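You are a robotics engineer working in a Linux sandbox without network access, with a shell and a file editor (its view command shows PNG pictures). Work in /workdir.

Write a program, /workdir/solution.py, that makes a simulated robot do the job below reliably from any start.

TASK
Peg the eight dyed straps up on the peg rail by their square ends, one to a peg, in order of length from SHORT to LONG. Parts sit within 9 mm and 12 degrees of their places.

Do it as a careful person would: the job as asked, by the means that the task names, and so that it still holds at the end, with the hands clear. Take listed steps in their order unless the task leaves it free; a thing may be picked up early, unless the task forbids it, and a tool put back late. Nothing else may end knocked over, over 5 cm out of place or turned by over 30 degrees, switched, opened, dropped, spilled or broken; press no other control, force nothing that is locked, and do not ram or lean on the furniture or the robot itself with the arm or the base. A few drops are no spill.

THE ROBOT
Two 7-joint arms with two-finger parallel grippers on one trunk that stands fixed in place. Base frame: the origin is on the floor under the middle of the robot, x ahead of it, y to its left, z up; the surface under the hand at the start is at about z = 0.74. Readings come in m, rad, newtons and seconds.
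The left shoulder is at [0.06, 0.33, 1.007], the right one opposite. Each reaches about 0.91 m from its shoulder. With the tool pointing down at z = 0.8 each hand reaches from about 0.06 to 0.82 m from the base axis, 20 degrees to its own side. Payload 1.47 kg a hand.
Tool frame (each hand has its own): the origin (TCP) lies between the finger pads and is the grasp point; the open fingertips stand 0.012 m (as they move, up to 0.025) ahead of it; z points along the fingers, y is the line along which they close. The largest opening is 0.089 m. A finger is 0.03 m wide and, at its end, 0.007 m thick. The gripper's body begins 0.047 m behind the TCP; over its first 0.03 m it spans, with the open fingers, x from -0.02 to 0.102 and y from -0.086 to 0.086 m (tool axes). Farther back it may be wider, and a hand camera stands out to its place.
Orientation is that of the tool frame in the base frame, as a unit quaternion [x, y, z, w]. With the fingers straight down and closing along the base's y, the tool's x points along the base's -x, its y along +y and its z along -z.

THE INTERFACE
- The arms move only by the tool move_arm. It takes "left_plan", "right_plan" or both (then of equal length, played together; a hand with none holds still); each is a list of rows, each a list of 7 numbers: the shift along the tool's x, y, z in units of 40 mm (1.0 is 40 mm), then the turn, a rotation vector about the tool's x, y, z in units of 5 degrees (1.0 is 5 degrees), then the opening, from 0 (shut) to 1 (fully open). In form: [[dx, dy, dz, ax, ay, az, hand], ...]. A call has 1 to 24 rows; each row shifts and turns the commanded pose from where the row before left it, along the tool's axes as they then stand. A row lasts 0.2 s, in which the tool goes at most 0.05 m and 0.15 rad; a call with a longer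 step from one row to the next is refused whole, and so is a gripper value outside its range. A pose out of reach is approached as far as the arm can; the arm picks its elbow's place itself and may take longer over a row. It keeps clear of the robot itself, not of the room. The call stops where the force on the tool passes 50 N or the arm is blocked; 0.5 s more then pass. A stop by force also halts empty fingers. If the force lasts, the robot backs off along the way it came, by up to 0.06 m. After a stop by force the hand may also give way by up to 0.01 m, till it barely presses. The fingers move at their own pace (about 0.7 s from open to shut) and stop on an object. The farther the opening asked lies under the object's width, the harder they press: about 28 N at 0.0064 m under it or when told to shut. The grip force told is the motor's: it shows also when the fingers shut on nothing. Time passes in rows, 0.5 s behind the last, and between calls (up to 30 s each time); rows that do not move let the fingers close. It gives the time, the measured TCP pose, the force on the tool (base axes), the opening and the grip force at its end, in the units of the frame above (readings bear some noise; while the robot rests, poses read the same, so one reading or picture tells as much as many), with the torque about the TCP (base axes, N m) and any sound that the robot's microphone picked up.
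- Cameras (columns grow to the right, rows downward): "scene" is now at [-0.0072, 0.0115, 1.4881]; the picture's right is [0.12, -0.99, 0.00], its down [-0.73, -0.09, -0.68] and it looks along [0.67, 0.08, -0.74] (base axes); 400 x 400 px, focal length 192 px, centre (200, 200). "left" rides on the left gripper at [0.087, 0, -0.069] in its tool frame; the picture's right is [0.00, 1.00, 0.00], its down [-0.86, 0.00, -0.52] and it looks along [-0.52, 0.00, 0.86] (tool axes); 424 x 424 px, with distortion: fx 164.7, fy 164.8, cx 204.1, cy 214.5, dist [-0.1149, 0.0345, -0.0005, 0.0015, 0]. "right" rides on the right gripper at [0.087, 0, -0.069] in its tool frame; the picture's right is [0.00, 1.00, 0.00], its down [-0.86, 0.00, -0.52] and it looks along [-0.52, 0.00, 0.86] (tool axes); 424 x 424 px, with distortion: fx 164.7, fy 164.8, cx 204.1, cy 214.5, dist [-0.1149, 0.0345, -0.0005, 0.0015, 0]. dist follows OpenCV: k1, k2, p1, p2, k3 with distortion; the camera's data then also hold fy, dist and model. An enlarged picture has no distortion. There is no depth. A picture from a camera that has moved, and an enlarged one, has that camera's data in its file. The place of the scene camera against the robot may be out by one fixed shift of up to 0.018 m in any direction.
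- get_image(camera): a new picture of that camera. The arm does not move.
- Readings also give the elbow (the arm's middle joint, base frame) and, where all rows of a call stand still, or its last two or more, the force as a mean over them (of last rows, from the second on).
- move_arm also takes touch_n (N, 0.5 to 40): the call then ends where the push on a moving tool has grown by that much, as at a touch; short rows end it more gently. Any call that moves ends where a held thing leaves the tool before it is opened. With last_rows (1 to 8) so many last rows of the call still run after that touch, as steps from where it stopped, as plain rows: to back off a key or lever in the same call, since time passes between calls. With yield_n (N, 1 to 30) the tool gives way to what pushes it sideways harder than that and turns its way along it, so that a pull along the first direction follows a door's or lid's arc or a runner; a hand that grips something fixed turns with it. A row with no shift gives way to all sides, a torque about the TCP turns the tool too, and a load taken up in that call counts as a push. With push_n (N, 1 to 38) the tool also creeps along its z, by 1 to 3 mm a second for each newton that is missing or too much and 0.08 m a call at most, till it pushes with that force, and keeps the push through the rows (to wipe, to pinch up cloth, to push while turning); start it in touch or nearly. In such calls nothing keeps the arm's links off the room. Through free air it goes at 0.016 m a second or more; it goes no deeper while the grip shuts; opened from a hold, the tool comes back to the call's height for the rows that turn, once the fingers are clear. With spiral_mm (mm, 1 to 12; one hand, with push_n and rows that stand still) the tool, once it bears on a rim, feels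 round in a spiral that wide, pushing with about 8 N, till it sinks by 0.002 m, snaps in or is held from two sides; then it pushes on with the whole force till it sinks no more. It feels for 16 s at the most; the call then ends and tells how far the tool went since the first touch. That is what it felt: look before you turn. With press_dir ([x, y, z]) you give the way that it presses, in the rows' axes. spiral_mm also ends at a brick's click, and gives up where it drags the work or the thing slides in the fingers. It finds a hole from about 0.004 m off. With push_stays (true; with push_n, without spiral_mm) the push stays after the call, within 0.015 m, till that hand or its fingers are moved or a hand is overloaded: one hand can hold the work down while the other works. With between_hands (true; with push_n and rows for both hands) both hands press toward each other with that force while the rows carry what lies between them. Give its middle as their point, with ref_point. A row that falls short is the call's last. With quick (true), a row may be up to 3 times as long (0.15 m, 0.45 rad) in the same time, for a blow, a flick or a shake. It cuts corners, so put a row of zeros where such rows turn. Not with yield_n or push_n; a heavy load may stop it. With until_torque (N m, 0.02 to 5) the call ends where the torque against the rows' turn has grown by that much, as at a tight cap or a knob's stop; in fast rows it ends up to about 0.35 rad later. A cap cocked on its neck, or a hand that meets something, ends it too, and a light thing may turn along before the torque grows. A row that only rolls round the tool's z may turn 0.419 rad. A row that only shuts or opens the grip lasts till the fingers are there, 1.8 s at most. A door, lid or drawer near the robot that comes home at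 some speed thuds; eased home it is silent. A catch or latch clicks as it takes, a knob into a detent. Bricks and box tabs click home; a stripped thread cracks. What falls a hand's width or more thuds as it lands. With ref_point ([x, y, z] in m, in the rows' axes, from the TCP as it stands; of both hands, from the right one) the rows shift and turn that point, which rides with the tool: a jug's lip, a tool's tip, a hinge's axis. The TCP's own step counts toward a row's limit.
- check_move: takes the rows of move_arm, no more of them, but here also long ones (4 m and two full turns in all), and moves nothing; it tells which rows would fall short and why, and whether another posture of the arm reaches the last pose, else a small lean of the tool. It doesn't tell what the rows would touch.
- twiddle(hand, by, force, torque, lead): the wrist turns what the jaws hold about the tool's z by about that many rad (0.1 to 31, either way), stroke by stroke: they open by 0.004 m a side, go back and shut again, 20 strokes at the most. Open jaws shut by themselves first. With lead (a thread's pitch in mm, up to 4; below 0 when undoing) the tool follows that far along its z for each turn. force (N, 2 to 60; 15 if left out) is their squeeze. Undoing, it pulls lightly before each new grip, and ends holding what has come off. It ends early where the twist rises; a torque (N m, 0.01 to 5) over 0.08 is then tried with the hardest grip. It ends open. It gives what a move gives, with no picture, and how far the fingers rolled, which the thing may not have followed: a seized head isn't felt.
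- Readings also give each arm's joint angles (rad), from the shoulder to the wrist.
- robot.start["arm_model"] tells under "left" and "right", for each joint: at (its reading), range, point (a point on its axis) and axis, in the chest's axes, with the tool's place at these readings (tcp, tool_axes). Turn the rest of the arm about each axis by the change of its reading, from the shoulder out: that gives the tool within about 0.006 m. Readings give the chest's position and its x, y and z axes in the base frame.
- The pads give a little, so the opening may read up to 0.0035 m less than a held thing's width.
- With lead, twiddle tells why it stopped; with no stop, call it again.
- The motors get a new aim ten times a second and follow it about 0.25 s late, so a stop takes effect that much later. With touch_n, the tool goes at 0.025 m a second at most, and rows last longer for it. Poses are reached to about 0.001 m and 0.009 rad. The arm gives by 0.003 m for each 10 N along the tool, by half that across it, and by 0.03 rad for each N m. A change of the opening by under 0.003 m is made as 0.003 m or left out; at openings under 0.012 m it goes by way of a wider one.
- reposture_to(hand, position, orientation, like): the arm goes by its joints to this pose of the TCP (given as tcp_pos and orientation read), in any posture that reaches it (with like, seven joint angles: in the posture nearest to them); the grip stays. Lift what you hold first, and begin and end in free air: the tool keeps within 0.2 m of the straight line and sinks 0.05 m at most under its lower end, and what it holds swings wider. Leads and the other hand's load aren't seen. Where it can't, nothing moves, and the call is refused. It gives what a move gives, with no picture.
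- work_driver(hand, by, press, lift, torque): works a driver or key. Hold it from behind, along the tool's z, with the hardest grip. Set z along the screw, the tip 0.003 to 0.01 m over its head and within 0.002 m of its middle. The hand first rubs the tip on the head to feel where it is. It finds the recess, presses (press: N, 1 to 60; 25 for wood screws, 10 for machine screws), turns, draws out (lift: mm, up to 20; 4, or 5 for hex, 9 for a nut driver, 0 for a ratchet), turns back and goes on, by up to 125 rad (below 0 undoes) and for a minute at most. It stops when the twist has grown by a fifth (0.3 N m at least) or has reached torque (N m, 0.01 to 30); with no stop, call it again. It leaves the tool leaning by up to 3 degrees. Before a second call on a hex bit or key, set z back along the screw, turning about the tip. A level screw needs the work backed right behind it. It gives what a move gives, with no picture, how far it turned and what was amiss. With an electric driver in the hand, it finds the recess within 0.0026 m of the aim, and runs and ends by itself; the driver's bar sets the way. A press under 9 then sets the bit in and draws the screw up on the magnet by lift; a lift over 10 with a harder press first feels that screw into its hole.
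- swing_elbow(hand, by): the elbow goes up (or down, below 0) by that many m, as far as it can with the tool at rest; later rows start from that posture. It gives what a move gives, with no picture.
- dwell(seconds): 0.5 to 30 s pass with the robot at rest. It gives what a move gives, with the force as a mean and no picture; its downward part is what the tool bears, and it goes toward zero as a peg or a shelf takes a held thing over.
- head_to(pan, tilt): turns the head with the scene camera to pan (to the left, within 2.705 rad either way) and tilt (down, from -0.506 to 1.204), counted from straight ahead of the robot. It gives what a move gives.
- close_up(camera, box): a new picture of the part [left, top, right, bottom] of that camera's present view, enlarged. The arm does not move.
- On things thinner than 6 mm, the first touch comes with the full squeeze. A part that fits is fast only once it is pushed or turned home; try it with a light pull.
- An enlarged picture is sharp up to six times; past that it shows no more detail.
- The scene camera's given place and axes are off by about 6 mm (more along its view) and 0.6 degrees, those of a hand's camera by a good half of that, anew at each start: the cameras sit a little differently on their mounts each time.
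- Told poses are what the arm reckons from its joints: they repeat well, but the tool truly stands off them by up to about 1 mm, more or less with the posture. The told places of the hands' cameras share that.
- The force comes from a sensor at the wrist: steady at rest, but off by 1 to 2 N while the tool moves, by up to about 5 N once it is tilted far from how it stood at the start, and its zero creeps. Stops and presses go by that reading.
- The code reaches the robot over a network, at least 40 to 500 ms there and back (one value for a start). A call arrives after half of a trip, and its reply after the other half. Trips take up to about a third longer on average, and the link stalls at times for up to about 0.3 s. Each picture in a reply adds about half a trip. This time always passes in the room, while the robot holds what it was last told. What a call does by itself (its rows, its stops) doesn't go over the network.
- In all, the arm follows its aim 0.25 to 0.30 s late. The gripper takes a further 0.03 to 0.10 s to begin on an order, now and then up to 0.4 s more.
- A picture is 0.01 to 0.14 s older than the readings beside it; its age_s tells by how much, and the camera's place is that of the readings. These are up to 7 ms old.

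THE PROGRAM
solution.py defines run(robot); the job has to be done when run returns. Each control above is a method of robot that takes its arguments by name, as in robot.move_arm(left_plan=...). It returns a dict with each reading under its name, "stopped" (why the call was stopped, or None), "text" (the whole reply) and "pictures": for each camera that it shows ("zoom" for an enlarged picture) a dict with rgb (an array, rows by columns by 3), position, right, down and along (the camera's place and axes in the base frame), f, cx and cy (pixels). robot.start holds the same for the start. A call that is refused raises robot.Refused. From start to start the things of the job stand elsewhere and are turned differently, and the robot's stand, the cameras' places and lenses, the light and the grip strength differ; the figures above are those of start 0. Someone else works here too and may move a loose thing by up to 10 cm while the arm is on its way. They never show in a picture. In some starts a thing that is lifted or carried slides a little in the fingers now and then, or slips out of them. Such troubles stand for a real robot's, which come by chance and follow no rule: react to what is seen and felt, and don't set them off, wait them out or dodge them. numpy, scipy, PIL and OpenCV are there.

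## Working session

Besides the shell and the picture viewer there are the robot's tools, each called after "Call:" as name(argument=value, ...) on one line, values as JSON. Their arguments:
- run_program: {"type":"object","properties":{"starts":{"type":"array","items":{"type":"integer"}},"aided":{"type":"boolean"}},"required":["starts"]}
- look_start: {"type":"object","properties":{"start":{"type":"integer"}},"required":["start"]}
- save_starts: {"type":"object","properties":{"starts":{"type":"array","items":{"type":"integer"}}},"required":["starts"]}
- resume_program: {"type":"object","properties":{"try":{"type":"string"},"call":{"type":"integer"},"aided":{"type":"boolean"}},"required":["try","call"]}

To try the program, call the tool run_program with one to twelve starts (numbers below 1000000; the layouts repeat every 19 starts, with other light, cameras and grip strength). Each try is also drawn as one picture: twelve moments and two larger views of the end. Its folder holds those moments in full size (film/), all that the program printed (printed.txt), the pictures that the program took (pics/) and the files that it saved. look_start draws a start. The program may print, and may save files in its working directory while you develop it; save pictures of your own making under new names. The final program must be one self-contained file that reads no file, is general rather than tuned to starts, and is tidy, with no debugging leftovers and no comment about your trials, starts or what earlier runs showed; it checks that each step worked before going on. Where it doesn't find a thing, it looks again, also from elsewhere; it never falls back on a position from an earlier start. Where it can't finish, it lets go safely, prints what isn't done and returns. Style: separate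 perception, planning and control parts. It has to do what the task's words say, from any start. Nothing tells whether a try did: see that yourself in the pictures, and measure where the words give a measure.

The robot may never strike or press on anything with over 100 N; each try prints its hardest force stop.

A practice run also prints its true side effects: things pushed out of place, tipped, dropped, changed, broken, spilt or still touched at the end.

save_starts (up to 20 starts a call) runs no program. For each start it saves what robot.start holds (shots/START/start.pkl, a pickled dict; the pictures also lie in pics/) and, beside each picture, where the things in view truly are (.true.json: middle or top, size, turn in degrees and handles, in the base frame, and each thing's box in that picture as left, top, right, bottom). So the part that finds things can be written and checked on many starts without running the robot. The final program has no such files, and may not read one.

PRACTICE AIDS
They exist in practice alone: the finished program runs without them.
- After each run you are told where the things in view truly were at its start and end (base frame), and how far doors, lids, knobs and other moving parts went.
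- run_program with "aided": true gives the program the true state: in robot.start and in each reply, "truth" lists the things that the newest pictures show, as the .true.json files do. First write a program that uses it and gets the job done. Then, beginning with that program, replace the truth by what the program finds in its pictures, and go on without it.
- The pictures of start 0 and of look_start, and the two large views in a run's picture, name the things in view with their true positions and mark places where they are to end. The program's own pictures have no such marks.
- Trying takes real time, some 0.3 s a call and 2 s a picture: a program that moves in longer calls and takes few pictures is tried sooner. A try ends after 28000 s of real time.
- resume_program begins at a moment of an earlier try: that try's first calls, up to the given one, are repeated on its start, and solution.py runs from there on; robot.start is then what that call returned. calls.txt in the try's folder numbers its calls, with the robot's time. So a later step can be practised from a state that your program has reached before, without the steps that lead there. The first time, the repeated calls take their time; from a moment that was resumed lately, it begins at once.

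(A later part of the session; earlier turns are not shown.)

```bash
cd /workdir && md5sum solution.py dev/bak/v4/final_solution.txt && ls runs/041_start608068 && cat runs/041_start608068/printed.txt | tail -30 && ls runs/041_start608068/pics | tail -60 | tr '\n' ' ' && ls runs/041_start608068/film
```

```text
0b20b20be42519aa21377b3dafeb8410  solution.py
0b20b20be42519aa21377b3dafeb8410  dev/bak/v4/final_solution.txt
calls.txt
film
film.png
pics
printed.txt
solution.py
Peg 4: the left arm was stopped: stopped (right hand): the held thing left the tool; the commanded pose is now the measured one; looking again.
Not done: no strap hangs in pegs [4], counted from the left.
302_zoom.json 302_zoom.png 316_zoom.json 316_zoom.png 319_zoom.json 319_zoom.png 326_zoom.json 326_zoom.png 337_zoom.json 337_zoom.png 342_zoom.json 342_zoom.png 356_zoom.json 356_zoom.png 359_zoom.json 359_zoom.png 366_zoom.json 366_zoom.png 378_zoom.json 378_zoom.png 383_zoom.json 383_zoom.png 397_zoom.json 397_zoom.png 400_zoom.json 400_zoom.png 407_zoom.json 407_zoom.png 408_zoom.json 408_zoom.png 409_zoom.json 409_zoom.png 410_zoom.json 410_zoom.png 412_zoom.json 412_zoom.png 413_zoom.json 413_zoom.png 414_zoom.json 414_zoom.png 415_zoom.json 415_zoom.png 416_zoom.json 416_zoom.png 420_zoom.json 420_zoom.png 421_zoom.json 421_zoom.png 422_zoom.json 422_zoom.png 423_zoom.json 423_zoom.png 428_zoom.json 428_zoom.png 429_zoom.json 429_zoom.png 430_zoom.json 430_zoom.png 431_zoom.json 431_zoom.png 00_0s.png
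01_22s.png
02_59s.png
03_84s.png
04_120s.png
05_153s.png
06_216s.png
07_269s.png
08_404s.png
09_499s.png
10_653s.png
11_724s.png
```

```bash
cd /workdir && wc -l dev/src/*.py && cat dev/src/a_head.py && cat dev/src/e_job.py
```

```text
  127 dev/src/a_head.py
  374 dev/src/b_see.py
  429 dev/src/c_plan.py
  128 dev/src/d_ctl.py
  437 dev/src/e_job.py
 1495 total
"""Peg eight straps up on a rail by their square ends, in order of length from SHORT to LONG.

One hand takes a strap by its edges and holds it upright under its peg. The other presses the peg
open; the strap is raised into it, and let go once a light pull shows that the peg holds it.
Lengths are in metres, angles in radians and forces in newtons.
"""
from dataclasses import dataclass, replace
from functools import lru_cache
from itertools import islice, product

import cv2
import numpy as np
from scipy import ndimage
from scipy.optimize import least_squares, linear_sum_assignment
from scipy.spatial.transform import Rotation

HANDS = ("left", "right")
OTHER = {"left": "right", "right": "left"}
SIDE = {"left": 1, "right": -1}
UP = np.array([0.0, 0.0, 1.0])

TABLE = 0.74
COUNT = 8
STRAP_WIDTH, STRAP_THICKNESS = 0.019, 0.003
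TAPER = [(0.0158, 0.0095), (0.0089, 0.0076), (0.0034, 0.0043), (0, 0)]  # (from point, half width)
REST_HEIGHT = 0.018             # of the ribs that the straps lie on
REST_DEPTH = 0.09               # over these ribs
PEG_PITCH, PEG_WIDTH = 0.06, 0.013
PEG_TIP = (-0.0048, -0.035)     # lower front edge of a peg: (ahead of, above) its hinge
PEG_TAIL = (-0.0115, 0.032)     # upper front edge
SEAT = (-0.001, -0.0135)        # square end of a strap that is pegged up
SIGN_OFFSET = 0.26              # from the middle of the rail to the middle of a sign
SAME_LENGTH = 0.007             # measures that differ by less are of one strap

FULL_OPENING, OPENING = 0.089, 0.036
FINGER_AHEAD, FINGER_WIDTH, FINGER_THICKNESS = 0.024, 0.03, 0.007
PAD_CORNER, TIP_CORNER = (-0.015, 0.021), (0.014, 0.024)    # (x, z) of the fingers' outline


class Setback(Exception):
    """A step did not work out."""


# ======================================================================================= geometry

class Pose:
    """A frame: its origin p and its axes (the columns of R). pose @ x maps points or poses."""

    def __init__(self, p=(0, 0, 0), R=np.eye(3)):
        self.p, self.R = np.array(p, float), np.array(R, float)

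    def __matmul__(self, other):
        if isinstance(other, Pose):
            return Pose(self @ other.p, self.R @ other.R)
        return np.asarray(other) @ self.R.T + self.p

    def inverse(self):
        return Pose(-self.R.T @ self.p, self.R.T)

    def moved(self, shift):
        return Pose(self.p + shift, self.R)

    def turn_to(self, other):
        """The rotation vector, in own axes, that leads to the other's orientation."""
        return Rotation.from_matrix(self.R.T @ other.R).as_rotvec()

    def toward(self, other, share):
        return (self @ turned(*self.turn_to(other) * share)).moved((other.p - self.p) * share)


def turned(x=0.0, y=0.0, z=0.0):
    return Pose(R=Rotation.from_rotvec([x, y, z]).as_matrix())


def norm(v):
    return np.linalg.norm(v, axis=-1)


def unit(v):
    return v / (norm(v)[..., None] + 1e-12)


@dataclass
class Strap:
    """Its frame lies in the middle of the square end: x runs to the point, z into the face."""
    pose: Pose
    length: float

    def at(self, share):
        return self.pose @ np.multiply.outer(share, [self.length, 0, 0])

    def station(self, point):
        """How far along the strap a point lies."""
        return (self.pose.inverse() @ point)[0]

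    def slid(self, along):
        return replace(self, pose=self.pose @ Pose([along, 0, 0]))

    def is_near(self, other):
        return norm(self.at([0, 1]) - other.at([0, 1])).max() < 0.012

    def covers(self, points):
        local = self.pose.inverse() @ points - (self.length / 2, 0, 0)
        return (abs(local[:, :2]) < (self.length / 2 + 0.01, STRAP_WIDTH / 2)).all()


@dataclass
class Rail:
    """Its frame lies amid the pegs' hinges: x away from the robot, y to the left, z up."""
    pose: Pose

    def peg(self, index, point=(0, 0)):
        """A point (ahead of, above) the hinge of a peg; pegs count from the left."""
        return self.pose @ [point[0], ((COUNT - 1) / 2 - index) * PEG_PITCH, point[1]]

    def shift(self, ahead=0.0, left=0.0, up=0.0):
        return self.pose.R @ [ahead, left, up]

    def seat(self, index):
        """The pose of a strap that hangs in this peg."""
        return Pose(self.peg(index, SEAT), self.pose.R @ turned(y=np.pi / 2).R)

    def depth(self, points):
        """How far points lie behind the plane that the straps hang in."""
        return (points - self.pose.p) @ self.pose.R[:, 0]


class Job:
    """The steps of the job; each checks its outcome and raises Setback where that is amiss."""

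    def __init__(self, robot):
        self.body = Body(robot)
        self.rail = None
        self.pegs = range(COUNT)    # from SHORT to LONG
        self.lengths = {}           # by peg: the length of the strap that belongs in it
        self.lying = {}             # by peg: where that strap was last seen lying
        self.hung = {}              # by peg: the length of the strap in it
        self.slots = {}             # by peg: where its strap lay at first
        self.held = None            # the strap last taken, in the tool's frame
        self.attempts = [0] * COUNT
        self.setbacks = [0] * COUNT  # in a row

    # ---------------------------------------------------------------------------- getting about

    def space(self, hand, other_posture=None, opening=OPENING, load=None):
        if other_posture is None:
            other_posture = self.body.posture(OTHER[hand])
        obstacles = furniture(self.rail, self.hung, [*self.slots.values(), *self.lying.values()])
        return Space(self.body.arms, hand, other_posture, obstacles, opening, load)

    def travel(self, hand, posture):
        """Go to a posture by a free way; where the arm strays, plan anew with shorter steps."""
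        body = self.body
        space = self.space(hand, None, body.width(hand), self.held if body.is_laden(hand) else None)
        for _ in range(8):
            if pose := space.way_out(body.posture(hand)):
                body.shift(hand, pose.p - space.arm.pose(body.posture(hand)).p, touch=8)
        for stride in STRIDES:
            path = space.path(body.posture(hand), posture)
            if path and body.follow(hand, path, stride):
                return
        raise Setback(f"no free way for the {hand} arm")

    def reach(self, hand, poses):
        """Go to the first of these poses in the easiest posture to go on through the others.
        Tells whether there is one."""
        postures, _, cost = self.space(hand).postures(poses)
        if len(postures):
            cost += 0.5 * norm(postures - self.body.posture(hand))
            self.travel(hand, postures[cost.argmin()])
        return len(postures) > 0

    def park(self, *hands):
        for hand in hands:
            if not self.body.is_in(hand, PARK):
                self.travel(hand, PARK)

    def rehearse(self, hand, poses):
        """The posture that these straight moves would end in, or None if they are not free."""
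        posture = self.body.posture(hand)
        last, cost = self.space(hand).trace(posture[None], [self.body.pose(hand)] + poses)
        return last[0] if np.isfinite(cost[0]) else None

    # ---------------------------------------------------------------------------------- looking

    def sight_rail(self):
        """Find the rail with the head's camera."""
        body = self.body
        for pan, nod in product((0, 0.35, -0.35), (0, -0.25)):
            body.turn_head(pan, HEAD_TILT + nod)
            ahead = turned(z=pan) @ [(0.55 - nod, y, 1.03) for y in (0.42, -0.42)]
            rail = find_rail(body.look("scene", ahead))
            if rail:
                ends = [rail.peg(-1.8), rail.peg(COUNT + 0.8)]
                self.rail = fit_rail([body.look("scene", ends, 3)], rail)
            if self.rail:
                return
        raise Setback("the peg rail was not found")

    def measure_rail(self):
        """Look at the rail from close by with each hand: this places it, sets the cameras right
        and shows which end is SHORT."""
        body, rough = self.body, self.rail
        for ahead, above, inset in ((-0.1, 0.055, 0), (-0.12, 0.08, 0.5), (-0.09, 0.04, -0.5)):
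            views = {}
            for hand in HANDS:
                peg = (COUNT - 1) / 2 - SIDE[hand] * (2 - inset)
                pose = Pose(rough.peg(peg, (ahead, above)), (rough.pose @ turned(y=2.1)).R)
                if not self.reach(hand, [pose]):
                    continue
                tool, body.correction[hand] = body.pose(hand), Pose()
                fingers = tool @ [(0.015, 0.035, 0.025), (0.015, -0.035, 0.025), (-0.015, 0, -0.02)]
                correction = mount_correction(body.look(hand, fingers, 5), tool, body.width(hand))
                if correction:
                    body.correction[hand] = correction
                    views[hand] = body.look(hand, [rough.peg(peg + SIDE[hand] * inward)
                                                   for inward in (-3.1 - inset, 1.3)])
                self.park(hand)
            rail = fit_rail(views.values(), rough) if len(views) == len(HANDS) else None
            short = rail and sum(SIDE[hand] * read_sign(views[hand], rail, SIDE[hand])
                                 for hand in HANDS)
            if rail and abs(short) > 0.2:
                self.rail, self.pegs = rail, range(COUNT)[::1 if short > 0 else -1]
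                error = (rail.pose.p - rough.pose.p) @ body.cameras["scene"].pose.R
                body.correction["scene"] = Pose(error)
                return
        raise Setback("the pegs and their signs were not made out")

    def scan_table(self, camera, aheads, lefts):
        """The straps that a camera shows on the table, in tiles between these lines."""
        height = TABLE + REST_HEIGHT + STRAP_THICKNESS
        under_rail = np.r_[self.rail.pose.p[:2], height]
        tiles = [[under_rail + self.rail.shift(x, y) for x, y in product(xs, ys)]
                 for xs, ys in product(zip(aheads, aheads[1:]), zip(lefts, lefts[1:]))]
        views = [self.body.look(camera, tile, 2) for tile in tiles]
        span = max(np.ptp(aheads), np.ptp(lefts)) + 0.2
        view = Overhead(views, np.mean(tiles, (0, 1)), span)
        hung = [view.on_level(view.pixels(Strap(self.rail.seat(peg), length).at([0.85])), height)
                for peg, length in self.hung.items()]
        straps = [strap for strap in find_straps(view, height, LEVEL)
                  if self.rail.depth(strap.at(0.5)) < max(aheads)
                  and not any(map(strap.covers, hung))]
        lowered = [levelled(view, strap, 0) for strap in straps]
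        return [low if self.has_fallen(low) else strap for strap, low in zip(straps, lowered)]

    def has_fallen(self, strap):
        """Whether a strap lies on the table behind the rest."""
        return any(behind_rest(slot, strap) > -0.01 for slot in self.slots.values())

    def scans(self):
        """The straps seen on the table, from one viewpoint after another."""
        yield self.scan_table("scene", (-0.34, 0.12), (-0.3, 0, 0.3))
        yield self.scan_table("scene", (0.2, -0.1, -0.4), (-0.55, -0.18, 0.18, 0.55))
        for hand in HANDS:
            over = self.rail.pose @ turned(y=2.75).moved([-0.16, 0.1 * SIDE[hand], 0.03])
            if self.reach(hand, [over]):
                straps = self.scan_table(hand, (0.15, -0.1, -0.33), (-0.33, 0, 0.33))
                self.park(hand)
                yield straps

    def wanted(self):
        """By peg: the lengths of the straps that do not hang yet."""
        return {peg: length for peg, length in self.lengths.items() if peg not in self.hung}

    def survey(self):
        """With the arms out of the way, see which straps hang and where the others lie."""
        rail = self.rail
        self.park(*HANDS)
        if any(self.attempts):
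            view = self.body.look("scene", [rail.peg(-1), rail.peg(COUNT, (0, 0.03)),
                                            rail.peg(COUNT / 2, (0, -0.25))], 3)
            self.hung = {peg: length for peg, length in self.lengths.items()
                         if self.attempts[peg] and hangs(view, Strap(rail.seat(peg), length))}
        known, self.lying, straps = self.lying, {}, []
        for seen in self.scans() if len(self.hung) < COUNT else ():
            straps = distinct(straps + seen, self.wanted().values())
            self.lengths = self.lengths or rank(straps, self.pegs)
            self.lying = assign(straps, self.wanted(), known)
            if len(self.lying) + len(self.hung) == COUNT:
                break
        self.slots = self.lying | self.slots

    def see_lying(self, hand, expected):
        """How a strap lies, from close by; if need be, from higher up with the fingers wide."""
        body, hover = self.body, self.body.aim[hand]
        strap = find_lying(body.look(hand, expected.at([-0.2, 1.2]), 20), expected)
        if strap is None:
            higher = hover.moved(0.05 * UP)
            free = [pose for pose in (facing(higher, body.mount[hand], expected), higher)
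                    if self.rehearse(hand, [pose]) is not None]
            body.glide(hand, free[:1])
            body.grip(hand, FULL_OPENING)
            strap = find_lying(body.look(hand, expected.at([-0.4, 1.4]), 40), expected)
            body.grip(hand, OPENING)
            body.glide(hand, [hover])
        if strap is None:
            raise Setback("the strap no longer lies where it was seen")
        return strap

    def see_held(self, hand):
        """See how the strap sits in the hand now. Tells whether it was made out."""
        tool = self.body.pose(hand)
        expected = replace(self.held, pose=tool @ self.held.pose)
        view = self.body.look(hand, expected.at([-0.15, 1.5]), 15)
        seen = find_held(view, tool, expected) if self.body.holds_edges(hand) else None
        if seen:
            self.held = replace(seen, pose=tool.inverse() @ seen.pose)
        return seen is not None

    def take_aim(self, hand, peg):
        """The moves that hang the strap up, by how it sits in the hand now."""
        if not self.see_held(hand):
            raise Setback("the strap is not seen in the hand")
        if self.held.station(np.zeros(3)) < least_station(self.held.length):
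            raise Setback("the strap slid too far in the fingers")
        return hang_moves(self.rail, peg, self.held)

    # --------------------------------------------------------------------------------- handling

    def straddle(self, hand, strap, grasps):
        """Lower the open fingers on either side of the strap. Where they land on something, try
        farther along it, and at last make do with their tips. Gives the moves that fetch it."""
        body = self.body
        for short, grasp in product((0.006, 0.013), grasps):
            moves = fetch_moves(self.rail, strap, grasp.on(strap))
            if self.rehearse(hand, moves[1:]) is None:
                continue
            body.glide(hand, moves[1:2])
            if not body.move(hand, moves[2], touch=4):
                body.shift(hand, 0.0005 * UP)
            if norm(body.pose(hand).p - moves[2].p) < short:
                return moves
            body.glide(hand, moves[1:2])
        raise Setback("no room for the hand at the strap")

    def pick(self, hand, strap, moves):
        """Take the strap by its edges and lift it clear."""
        body = self.body
        try:
            body.grip(hand, 0)
            if not body.holds_edges(hand):
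                raise Setback("the fingers missed the strap's edges")
            self.held = centred(replace(strap, pose=body.pose(hand).inverse() @ strap.pose))
            body.glide(hand, moves[3:])
        except Setback:
            self.let_go()
            body.grip(hand, OPENING)
            body.glide(hand, moves[1::-1], touch=8)
            raise

    def put_down(self, hand, way):
        """Release the strap at the last of these poses, or where it touches, and go back."""
        body, passed = self.body, []
        for pose in way:
            passed.append(body.aim[hand])
            if not body.move(hand, pose, touch=4):
                break
        body.grip(hand, OPENING)
        body.glide(hand, passed[::-1])

    def lay(self, hand, peg, place, headroom=0.0):
        """Lay the held strap in a place, or nearly so. Tells whether the arm has room for that."""
        for rise, along in product(sorted({headroom, 0}, reverse=True), (0, 0.025, 0.05)):
            *way, clear = fetch_moves(self.rail, place.slid(along), self.held.pose.inverse())[2:]
            if self.reach(hand, [clear.moved(rise * UP)] + way[::-1]):
                self.put_down(hand, way[::-1])
                self.lying[peg] = place.slid(along)
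                return True
        return False

    def let_go(self):
        """As a last resort, put what a hand still holds straight down."""
        for hand in filter(self.body.is_laden, HANDS):
            here = self.body.aim[hand]
            self.put_down(hand, [here.moved((TABLE - here.p[2]) * UP)])

    def open_peg(self, hand, near):
        """Feel for the peg's tail and press it in; a stretched arm presses on by swinging.
        Gives how much farther off than expected the peg was felt."""
        body, rail = self.body, self.rail
        body.glide(hand, [near])
        if body.shift(hand, rail.shift(PRESS_GAP + 0.012), touch=3, pace=0.002):
            raise Setback("the peg's tail was not felt")
        touched = rail.depth(body.pose(hand).p)
        step = rail.shift(PRESS_STROKE)
        for _ in range(5):
            body.shift(hand, step, touch=22)
            missing = PRESS_TRAVEL - (rail.depth(body.pose(hand).p) - touched)
            if missing < 0.001 or norm(body.force(hand)) > 25:
                break
            step = rail.shift(min(missing + 0.001, 0.004))
            if body.posture(hand)[3] < STRETCHED:
                reach = body.pose(hand).p - body.arms[hand].points[0]
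                step[1] = -step[0] * reach[0] / reach[1]
        if missing > 0.003:
            raise Setback("the peg did not open")
        return touched - rail.depth(near.p) - PRESS_GAP - TOUCH_OVERRUN

    def insert(self, hand, moves, presses):
        """Raise the strap into the peg while the other hand holds that open, and let it shut.
        Where the strap's end meets a jaw, it is tried a little nearer and a little farther."""
        body, rail, helper = self.body, self.rail, OTHER[hand]
        try:
            felt = np.clip(self.open_peg(helper, presses[1]), -0.004, 0.006)
            self.rail = Rail(rail.pose.moved(rail.shift(felt)))
            for offset in (0, -0.004, 0.004, -0.008, 0.008):
                under, inside, upright = (pose.moved(rail.shift(felt + offset))
                                          for pose in moves[2:5])
                body.glide(hand, [under])
                free = body.force(hand)[2]
                if (body.move(hand, inside, touch=6) and body.force(hand)[2] > free - 2.5
                        and any(body.move(hand, upright, touch=6) for _ in range(2))):
                    return
                body.glide(hand, [under])
            raise Setback("the strap did not go into the peg")
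        finally:
            body.glide(helper, presses[1::-1], pace=0.008)

    def try_hold(self, hand, peg):
        """Make sure that the peg resists a light pull and that the strap sits well in it."""
        body = self.body
        body.rest()
        slack = body.force(hand)
        body.shift(hand, -TEST_PULL * UP)
        resistance = (body.force(hand) - slack)[2]
        body.shift(hand, TEST_PULL * UP)
        if resistance < 1:
            raise Setback("the peg does not hold the strap")
        wanted = replace(self.held, pose=self.rail.seat(peg)).at(0.5)
        if (not self.see_held(hand)
                or (abs(body.pose(hand) @ self.held.at(0.5) - wanted) > SEAT_TOLERANCE).any()):
            raise Setback("the strap does not sit well in the peg")

    def hang(self, hand, peg):
        """From before the peg: get the strap pegged up, let it go and withdraw."""
        body, helper = self.body, OTHER[hand]
        moves = self.take_aim(hand, peg)
        seated = self.rehearse(hand, moves[:5])
        press = seated is not None and plan_press(self.space(helper, seated, 0), self.rail, peg)
        if not press:
            raise Setback("no room for both hands at the peg")
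        presses, posture = press
        body.grip(helper, 0)
        self.travel(helper, posture)
        body.glide(hand, moves[1:2])
        moves = self.take_aim(hand, peg)
        body.glide(hand, moves[2:3])
        try:
            self.insert(hand, moves, presses)
            self.try_hold(hand, peg)
        except Setback:
            body.move(hand, moves[2], touch=20)
            body.glide(hand, moves[:1], pace=0.008)
            raise
        body.grip(hand, OPENING)
        body.glide(hand, moves[5:])
        self.hung[peg] = self.held.length
        del self.lying[peg]
        pegged = replace(self.held, pose=self.rail.seat(peg))
        if not hangs(body.look(hand, pegged.at([-0.3, 1.15]), 15), pegged):
            raise Setback("the strap is not seen in its peg")

    def spaces(self):
        return {hand: self.space(hand, PARK) for hand in HANDS}

    def begin(self, hand, posture, opening):
        self.park(OTHER[hand])
        self.body.grip(hand, opening)
        self.travel(hand, posture)

    def drag(self, peg):
        """Draw a fallen strap over the table, to where it is easier to take."""
        body, strap = self.body, self.lying[peg]
        others = [other for other in self.lying.values() if other is not strap]
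        plan = plan_drag(self.spaces(), self.rail, strap, self.slots[peg], others)
        if plan is None:
            raise Setback("the strap lies out of reach")
        hand, posture, (_, over, down, dragged, *away) = plan
        self.begin(hand, posture, DRAG_OPENING)
        body.glide(hand, [over])
        if body.move(hand, down.moved(-0.003 * UP), touch=3, pace=0.003):
            raise Setback("the strap was not felt")
        height = body.aim[hand].p[2] - down.p[2] - DRAG_PRESS
        for pose in (down, dragged):
            body.move(hand, pose.moved(height * UP), touch=12)
        body.glide(hand, away)

    def approach(self, peg):
        """Bring a hand to a peg's strap, planning anew if that turns out to lie otherwise; after
        setbacks, by later plans. Gives the plan, or None if the strap cannot be taken there."""
        body = self.body
        if self.setbacks[peg] % 3 == 2 and self.has_fallen(self.lying[peg]):
            return None
        for _ in range(3):
            expected = self.lying[peg]
            carries = plan_carries(self.spaces(), {hand: body.posture(hand) for hand in HANDS},
                                   self.rail, expected, peg, self.slots[peg])
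            *_, carry = None, *islice(carries, self.setbacks[peg] // 2 + 1)
            if carry is None:
                break
            self.begin(carry.hand, carry.posture, OPENING)
            self.lying[peg] = self.see_lying(carry.hand, expected)
            if self.lying[peg].is_near(expected):
                break
        return carry

    def bring(self, peg, carry):
        """Fetch a peg's strap, and hang it up or lay it ready for that. If that goes wrong, the
        strap is laid back; one that is not made out is given room to have slid or swung."""
        body, hand, strap, slot = self.body, carry.hand, self.lying[peg], self.slots[peg]
        moves = self.straddle(hand, strap, carry.grasps(strap.length))
        self.pick(hand, strap, moves)
        lifted = body.posture(hand)
        try:
            if carry.to_peg and self.reach(hand, hang_moves(self.rail, peg, self.held)):
                self.hang(hand, peg)
            elif strap.is_near(slot) or not self.lay(hand, peg, slot):
                raise Setback("no room to carry the strap")
        except Setback:
            self.park(OTHER[hand])
            body.rest()
            if body.is_laden(hand):
                room = 0 if self.see_held(hand) else self.held.length / 2
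                self.held = replace(self.held, length=self.held.length + room)
                if not any(self.lay(hand, peg, place, room) for place in (slot, strap)):
                    self.travel(hand, lifted)
                    self.put_down(hand, moves[4:1:-1])
            raise

    def work(self):
        """The whole job. A strap that keeps giving trouble is left until the others hang."""
        for hand in HANDS:
            self.body.grip(hand, OPENING)
        self.park(*HANDS)
        self.sight_rail()
        self.measure_rail()
        self.survey()
        while waiting := [peg for peg in self.pegs
                          if peg in self.lying and self.attempts[peg] < TRIES]:
            peg = min(waiting, key=lambda peg: self.setbacks[peg] // 4 + self.attempts[peg] // 8)
            self.attempts[peg] += 1
            try:
                if carry := self.approach(peg):
                    self.bring(peg, carry)
                else:
                    self.drag(peg)
                self.setbacks[peg] = 0
            except Setback as setback:
                print(f"Peg {peg + 1}: {setback}; looking again.")
                self.setbacks[peg] += 1
                self.let_go()
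            if self.setbacks[peg] or carry is None or len(waiting) == 1:
                self.survey()


def run(robot):
    job = Job(robot)
    try:
        job.work()
    except Setback as setback:
        print(f"Cannot go on: {setback}.")
    empty = [peg + 1 for peg in range(COUNT) if peg not in job.hung]
    print(f"Not done: no strap hangs in pegs {empty}, counted from the left." if empty
          else "All straps hang in their pegs, from SHORT to LONG.")
```

```bash
cd /workdir && cat dev/src/b_see.py
```

```text
# ===================================================================================== perception

CLEAR, FAINT = 0.38, 0.25    # support needed to find a strap, and to confirm an expected one

# How far a fit may shift a strap, turn it (both in its own axes) and change its length.
LEVEL = np.array([0.01, 0.01, 0, 0, 0, 0.1, 0.02])
LOOSE = np.array([0.01, 0.01, 0.01, 0, 0.1, 0.1, 0.02])
GRIPPED = np.array([0.01, 0.001, 0.0005, 0, 0.15, 0.01, 0])
PEGGED = np.array([0.01, 0.01, 0, 0, 0, 0.1, 0])


class View:
    """A picture with its camera. The camera's frame: x to the right, y down, z along the view."""

    def __init__(self, picture, correction=Pose()):
        axes = np.column_stack([picture["right"], picture["down"], picture["along"]])
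        self.pose = Pose(picture["position"], Rotation.from_matrix(axes).as_matrix()) @ correction
        self.focal = np.array([picture["f"], picture.get("fy", picture["f"])])
        self.centre = np.array([picture["cx"], picture["cy"]]) - 0.5
        self.radial = picture.get("dist", (0, 0))[:2]
        self.rgb = np.asarray(picture["rgb"], np.float32)

    def pixels(self, points):
        local = self.pose.inverse() @ points
        flat = local[..., :2] / np.maximum(local[..., 2:], 1e-3)
        square = np.minimum((flat ** 2).sum(-1, keepdims=True), 3)
        bend = 1 + self.radial[0] * square + self.radial[1] * square ** 2
        return flat * bend * self.focal + self.centre

    def rays(self, pixels):
        """The directions of these pixels of an undistorted view."""
        flat = (pixels - self.centre) / self.focal
        return np.insert(flat, 2, 1, axis=-1) @ self.pose.R.T

    def on_level(self, pixels, height):
        rays = self.rays(pixels)
        return self.pose.p + rays * (height - self.pose.p[2]) / np.minimum(rays[..., 2:], -1e-3)

    def pixel_size(self, points):
        return abs((points - self.pose.p) @ self.pose.R[:, 2:]) / self.focal[0]

    def shows(self, points):
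        pixels = self.pixels(points)
        return ((pixels > 1) & (pixels < len(self.rgb) - 2)).all(-1)

    def sample(self, grid):
        """What is seen at a two-dimensional array of points."""
        return cv2.remap(self.rgb, self.pixels(grid).astype(np.float32), None, cv2.INTER_LINEAR,
                         borderMode=cv2.BORDER_REPLICATE)

    def colours(self, grid):
        """The same with the hues stressed, so that shadows count for less."""
        rgb = self.sample(grid)
        return rgb + 2 * (rgb - rgb.mean(2, keepdims=True))


def patches(mask, least):
    """Boxes (left, top, right, bottom) round the patches of a mask that have so many pixels."""
    stats = cv2.connectedComponentsWithStats(mask.astype(np.uint8))[2][1:]
    stats = stats[stats[:, 4] >= least]
    return np.c_[stats[:, :2], stats[:, :2] + stats[:, 2:4]] - 0.5


def mount_correction(view, tool, opening):
    """How a hand's camera truly sits on its mount, from the dark fingers before a light ground."""
    brightness = cv2.blur(view.rgb, (3, 3)).max(2)
    boxes = patches(brightness < 0.55 * np.percentile(brightness, 75), brightness.size / 25)
    if len(boxes) != 2:
        return None
    left, right = boxes[boxes[:, 0].argsort()]
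    marks = tool @ [(PAD_CORNER[0], -opening / 2, PAD_CORNER[1]),
                    (PAD_CORNER[0], opening / 2, PAD_CORNER[1]), (TIP_CORNER[0], 0, TIP_CORNER[1])]

    def misfit(shift):
        pixels = view.pixels(marks - view.pose.R @ shift)
        return pixels[(0, 1, 2), (0, 0, 1)] - (left[2], right[0], (left[1] + right[1]) / 2)

    shift = least_squares(misfit, np.zeros(3)).x
    return Pose(shift) if norm(shift) < 0.02 else None


def peg_spots(view):
    """The middles of the strongly coloured patches in a view; wood's hues do not count."""
    rgb = cv2.GaussianBlur(view.rgb, (0, 0), 0.7)
    brightness = rgb.min(2)
    red, green, blue = (rgb / np.median(rgb[brightness >= np.percentile(brightness, 80)], 0)).T
    excess = np.max([blue - np.maximum(red, green), green - red, 0.8 * (red - 2 * green + blue)], 0)
    boxes = patches((excess > 0.08 + 0.1 * (red + green + blue)).T, 12)
    return (boxes[:, :2] + boxes[:, 2:]) / 2


def find_rail(view):
    """The rail, roughly: a level row of evenly spaced coloured spots, seen from above."""
    rays = view.rays(peg_spots(view))
    rays = rays[rays[:, 2] < -0.1]
    rays /= -rays[:, 2:]
    best, least = None, 0.15 * PEG_PITCH
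    for first, last in product(rays, rays):
        across = first - last
        if across[1] <= abs(across[0]):
            continue
        drop = (COUNT - 1) * PEG_PITCH / norm(across)
        error = drop * norm(np.linspace(first, last, COUNT)[:, None] - rays).min(1).max()
        middle = view.pose.p + drop * (first + last) / 2
        if error < least and middle[2] > TABLE + 0.15:
            best, least = Rail(turned(z=np.arctan2(-across[0], across[1])).moved(middle)), error
    return best


def fit_rail(views, rail):
    """The rail that fits the pegs in these views best, or None if they do not bear it out."""
    corners = np.array([[rail.pose.inverse() @ rail.peg(index, (face * ahead, above))
                         + (0, side * PEG_WIDTH / 2, 0)
                         for ahead, above in (PEG_TIP, PEG_TAIL)
                         for face in (1, -1) for side in (1, -1)] for index in range(COUNT)])

    def middle(view, index, change):
        pixels = view.pixels(rail.pose @ turned(z=change[3]).moved(change[:3]) @ corners[index])
        return (pixels.min(0) + pixels.max(0)) / 2

    def misfit(change):
        offsets = [spots - middle(view, index, change) for view, spots, index in pegs]
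        return np.concatenate([offset[norm(offset).argmin()] for offset in offsets])

    sightings = [(view, peg_spots(view)) for view in views]
    for _ in range(2):
        pegs = [(view, spots, index) for view, spots in sightings for index in range(COUNT)
                if len(spots) and view.shows(rail.pose @ corners[index]).all()]
        if len(pegs) < 4:
            return None
        fit = least_squares(misfit, np.zeros(4), loss="soft_l1", x_scale=0.01)
        rail = Rail(rail.pose @ turned(z=fit.x[3]).moved(fit.x[:3]))
    return rail if np.median(abs(fit.fun)) < 3 else None


def read_sign(view, rail, side):
    """How much better the sign at one end of the rail reads as SHORT than as LONG."""
    up, left = np.mgrid[0.035:0:-0.0005, 0.04:-0.04:-0.0005]
    grid = np.dstack([np.full_like(up, 0.006), left + side * SIGN_OFFSET, up])
    darkness = -view.sample(rail.pose @ grid).mean(2)

    def match(word):
        ink = cv2.putText(np.zeros((80, 300), np.uint8), word, (10, 60), cv2.FONT_HERSHEY_SIMPLEX,
                          2, 255, 9)
        x, y, width, height = cv2.boundingRect(ink)
        ink = cv2.resize(ink[y:y + height, x:x + width], (106, 24), interpolation=cv2.INTER_AREA)
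        return cv2.matchTemplate(darkness, ink.astype(np.float32), cv2.TM_CCOEFF_NORMED).max()

    return match("SHORT") - match("LONG")


class Overhead(View):
    """Views from one place, joined into one that looks straight down: a pixel to a millimetre."""

    def __init__(self, views, middle, span):
        eye, size = views[0].pose.p, int(1000 * span)
        offset = 1000 * (middle - eye)
        super().__init__({"position": eye, "right": (0, -1, 0), "down": (-1, 0, 0), "along": -UP,
                          "f": -offset[2], "cx": size / 2 + offset[1], "cy": size / 2 + offset[0],
                          "rgb": np.zeros((size, size, 3))})
        self.views = views
        grid = self.on_level(np.indices((size, size)).T, middle[2])
        for view in views:
            self.rgb = np.where(view.shows(grid)[..., None], view.sample(grid), self.rgb)

    def shows(self, points):
        return np.any([view.shows(points) for view in self.views], 0)


@lru_cache
def outline(length):
    """Points round a strap's face, in its frame: on the edge, their outward directions, points of
    the face close by, and which part of the strap they belong to."""
    corners = np.array([(0, 0, 0), (0, STRAP_WIDTH / 2, 0), (0.008, STRAP_WIDTH / 2, 0)]
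                       + [(length - back, half, 0) for back, half in TAPER])
    counts, parts = (3, 2, 24, 1, 2, 2), ("end", "corners", "sides", "sides", "point", "point")
    edge = np.repeat(np.arange(len(counts)), counts)
    share = np.concatenate([(np.arange(count) + 0.5) / count for count in counts])
    along = np.diff(corners, axis=0)[edge]
    half = corners[edge] + along * share[:, None] - UP * STRAP_THICKNESS / 2
    points, outward = (np.r_[some, some * (1, -1, 1)] for some in (half, unit(np.cross(UP, along))))
    face = np.clip(points, (0.012, -0.004, -1), (length - 0.018, 0.004, 1))
    return points, outward, face, np.tile(np.repeat(parts, counts), 2)


def in_sight(view, strap, hidden):
    """Which points of a strap's outline a view shows, if this stretch of the strap is hidden."""
    points = outline(strap.length)[0]
    return view.shows(strap.pose @ points) & (np.digitize(points[:, 0], hidden) != 1)


def support(view, strap, hidden=(0, 0)):
    """How clearly the view shows the least clear part of this strap's outline: 1 at best."""
    shown = in_sight(view, strap, hidden)
    if shown.sum() < 16:
        return 0.0
    points, outward, face, part = (values[shown] for values in outline(strap.length))
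    margin = outward * (0.0008 + 1.2 * view.pixel_size(strap.pose @ points))
    face, inner, outer = view.colours(strap.pose @ [face, points - margin, points + margin])
    inner, outer = norm(inner - face), norm(outer - face)
    clearness = (outer - inner) / (outer + inner + 8)
    return min(clearness[part == kind].mean() for kind in set(part))


def find_edges(view, strap, reach):
    """Where the face's colour ends within reach of the outline (with no reach: the sharpest edges
    right at it). Gives their pixels and normals; these are zero where there is no edge."""
    points, outward, face, _ = outline(strap.length)
    points, outward = strap.pose @ points, outward @ strap.pose.R.T
    pixel = view.pixel_size(points)
    offsets = np.linspace(-1, 1, 61) * np.maximum(reach, 1.5 * pixel)
    inner, outer = (view.colours(points[:, None] + outward[:, None] * (offsets + s)[..., None])
                    for s in (-pixel, pixel))
    strength = step = norm(outer - inner)
    if reach:
        colours = view.colours(strap.pose @ face[:, None])
        colours = [np.median(colours[abs(face[:, 0] - x) < 3 * reach], 0) for x in face[:, 0]]
        strength = 1 / (norm(inner - colours) + 30) - 1 / (norm(outer - colours) + 30)
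    best = ndimage.gaussian_filter1d(strength, 3, mode="constant").argmax(1)
    best = np.arange(len(best)), best
    edges = points + outward * offsets[best][:, None]
    pixels = view.pixels(edges)
    tangents = unit(view.pixels(edges + 1e-4 * np.cross(strap.pose.R[:, 2], outward)) - pixels)
    return pixels, tangents[:, ::-1] * (1, -1) * (step[best] > 7)[:, None]


def fit_strap(view, strap, spread, reach=0.008, hidden=(0, 0)):
    """Fit a strap's outline, but for a hidden stretch, to the edges within reach."""
    def varied(x):
        change = x * spread
        length = strap.length + change[6]
        middle = turned(*change[3:6]).moved(change[:3] + (strap.length / 2, 0, 0))
        return Strap(strap.pose @ middle @ Pose([-length / 2, 0, 0]), length)

    def misfit(x):
        trial = varied(x)
        errors = ((view.pixels(trial.pose @ outline(trial.length)[0]) - edges) * normals).sum(1)
        return np.r_[leeway * np.arcsinh(errors[shown] / leeway), 0.5 * x]

    x = np.zeros(len(spread))
    for within in (reach, reach / 2, reach / 4, 0):
        shown, leeway = in_sight(view, varied(x), hidden), 0.3 + 100 * within
        edges, normals = find_edges(view, varied(x), within)
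        x = least_squares(misfit, x, max_nfev=20).x
    return varied(x)


def best_run(gains):
    """The first and last index of the run with the greatest sum, and that sum."""
    sums = np.r_[0, np.cumsum(gains)]
    last = (sums - np.minimum.accumulate(sums)).argmax()
    first = sums[:last + 1].argmin()
    return first, last - 1, sums[last] - sums[first]


def find_bands(view, height):
    """Plain, level bands of a strap's width along straight edges: their ends, best first."""
    detector = cv2.createLineSegmentDetector()
    lines = [detector.detect(view.rgb[..., k].astype(np.uint8))[0] for k in (0, 2)]
    lines = np.reshape([line for some in lines if some is not None for line in some], (-1, 2, 2))
    stations = np.arange(-0.24, 0.24, 0.002)
    lanes = np.array([-0.7, -0.33, -0.16, 0.16, 0.33, 0.7]) * STRAP_WIDTH
    bands = []
    for (a, b), side in product(view.on_level(lines, height), (1, -1)):
        if not 0.025 < norm(b - a) < 0.3:
            continue
        along = unit(b - a)
        across = np.cross(UP, along)
        spine = (a + b + side * STRAP_WIDTH * across) / 2 + np.outer(stations, along)
        strip = view.colours(spine[:, None] + np.outer(lanes, across))
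        face = strip[:, 1:-1].mean(1)
        colour = np.median(face[abs(stations) < norm(b - a) / 2], 0)
        alike = (norm(face - colour) < 20 + 0.22 * norm(colour)) & view.shows(spine)
        edged = (norm(strip[:, (0, -1)] - face[:, None]).min(1)
                 > 8 + 2 * norm(strip[:, 1:-1] - face[:, None]).max(1))
        first, last, score = best_run(np.where(alike, np.where(edged, 1, -0.4), -0.7))
        if score > 25:
            bands.append((score, spine[first], spine[last]))
    return [band[1:] for band in sorted(bands, key=lambda band: -band[0])]


def lying_between(square, point):
    """The level strap whose upper face runs between these points."""
    along = unit(point - square)
    axes = np.column_stack([along, np.cross(along, UP), -UP])
    return Strap(Pose(square - UP * STRAP_THICKNESS / 2, axes), norm(point - square))


def levelled(view, strap, height):
    """The strap that looks the same in this view, but lies level at this height over the table."""
    face = view.pixels(strap.at([0, 1]) + UP * STRAP_THICKNESS / 2)
    return lying_between(*view.on_level(face, TABLE + height + STRAP_THICKNESS))


def find_straps(view, height, spread, least=CLEAR):
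    """The straps that lie in a view at about this height, the clearest first."""
    straps, tried = [], []
    for a, b in find_bands(view, height):
        middle = (a + b) / 2
        if (any(strap.covers(np.array([a + middle, b + middle]) / 2) for strap in straps)
                or sum(norm(middle - other) < 0.004 for other in tried) > 1):
            continue
        tried.append(middle)
        fits = [fit_strap(view, lying_between(square, end + tip * unit(end - square)), spread)
                for square, end in ((a, b), (b, a)) for tip in (0, 0.008)]
        strap = max(fits, key=lambda fit: support(view, fit))
        whole = 0.08 < strap.length < 0.27 and view.shows(strap.at([-0.05, 1.05])).all()
        if whole and support(view, strap) > least:
            straps.append(strap)
    return sorted(straps, key=lambda strap: -support(view, strap))


def find_lying(view, expected):
    """How a strap lies, seen from close by: level on its rest or the table, or else aslant.
    Its known length helps to place a level one's square end, and tells an aslant one's distance."""
    def is_it(strap, slack=1.5):
        return (support(view, strap) > FAINT and view.shows(strap.at([-0.02, 1.02])).all()
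                and abs(strap.length - expected.length) < slack * SAME_LENGTH)

    strap = fit_strap(view, fit_strap(view, expected, LEVEL, 0.01), LOOSE, 0.004)
    if not is_it(strap):
        strap = next(filter(is_it, find_straps(view, TABLE + REST_HEIGHT / 2, LOOSE, FAINT)), None)
    if strap is None:
        return None
    ends = np.maximum(strap.at([0, 1])[:, 2] - STRAP_THICKNESS / 2 - TABLE, 0)
    for height in (REST_HEIGHT, 0):
        if abs(ends - height).max() < 0.005:
            strap = fit_strap(view, levelled(view, strap, height), LEVEL, 0.004)
            excess = (strap.length - expected.length) / 2
            evened = replace(strap.slid(excess), length=strap.length - excess)
            return evened if is_it(strap, 1) else None
    farther = (strap.pose.p - view.pose.p) * (expected.length / strap.length - 1)
    return replace(expected, pose=strap.pose.moved(farther))


def find_end(view, strap, station):
    """How far a strap that is held at this station has slid toward its point, going by the first
    sharp edge across it from the fingers on."""
    slides = np.arange(station + FINGER_WIDTH / 2, -0.005, -0.001)
    grid = [[(x, y, -STRAP_THICKNESS / 2) for x in slides] for y in (-0.005, -0.004, 0.004, 0.005)]
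    colours = view.colours(strap.pose @ grid).mean(0)
    sharp = norm(colours[2:] - colours[:-2]) > 14 + 0.12 * norm(colours[:-2])
    return slides[1:-1][sharp].max(initial=0)


def find_held(view, tool, expected):
    """How a strap sits in the fingers, going by its point or, if that has slid out of view, by its
    square end; None if it is not made out. Changes too small to be told are not believed."""
    def hidden(strap):
        return -1, strap.station(tool.p) + 0.6 * FINGER_WIDTH

    def clearness(strap):
        return min(support(view, strap, hidden(strap)), CLEAR)

    by_end = expected.slid(find_end(view, expected, expected.station(tool.p)))
    fits = [expected.slid(slide) for slide in (0, 0.015, -0.015)] + [by_end]
    for _ in range(2):
        fits = [fit_strap(view, fit, GRIPPED, 0.012, hidden(fit)) for fit in fits]
    fits = [fit for fit in fits + [expected] if view.shows(fit.at(0.97)) and clearness(fit) > FAINT]
    strap = max(fits, key=clearness, default=by_end)
    if clearness(strap) < FAINT:
        return None
    slide, _, tilt = expected.pose.inverse() @ strap.pose.p
    return strap if abs(tilt) > 0.014 else expected.slid(slide * (abs(slide) > 0.003))


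def hangs(view, expected):
    """Whether a view shows this strap hanging in its peg."""
    hidden = (-1, 0.035)
    spread = PEGGED * np.r_[view.shows(expected.at(1.06)), np.ones(6)]
    strap = fit_strap(view, expected, spread, 0.01, hidden)
    return support(view, strap, hidden) > CLEAR and norm(strap.at(0.5) - expected.at(0.5)) < 0.02
```

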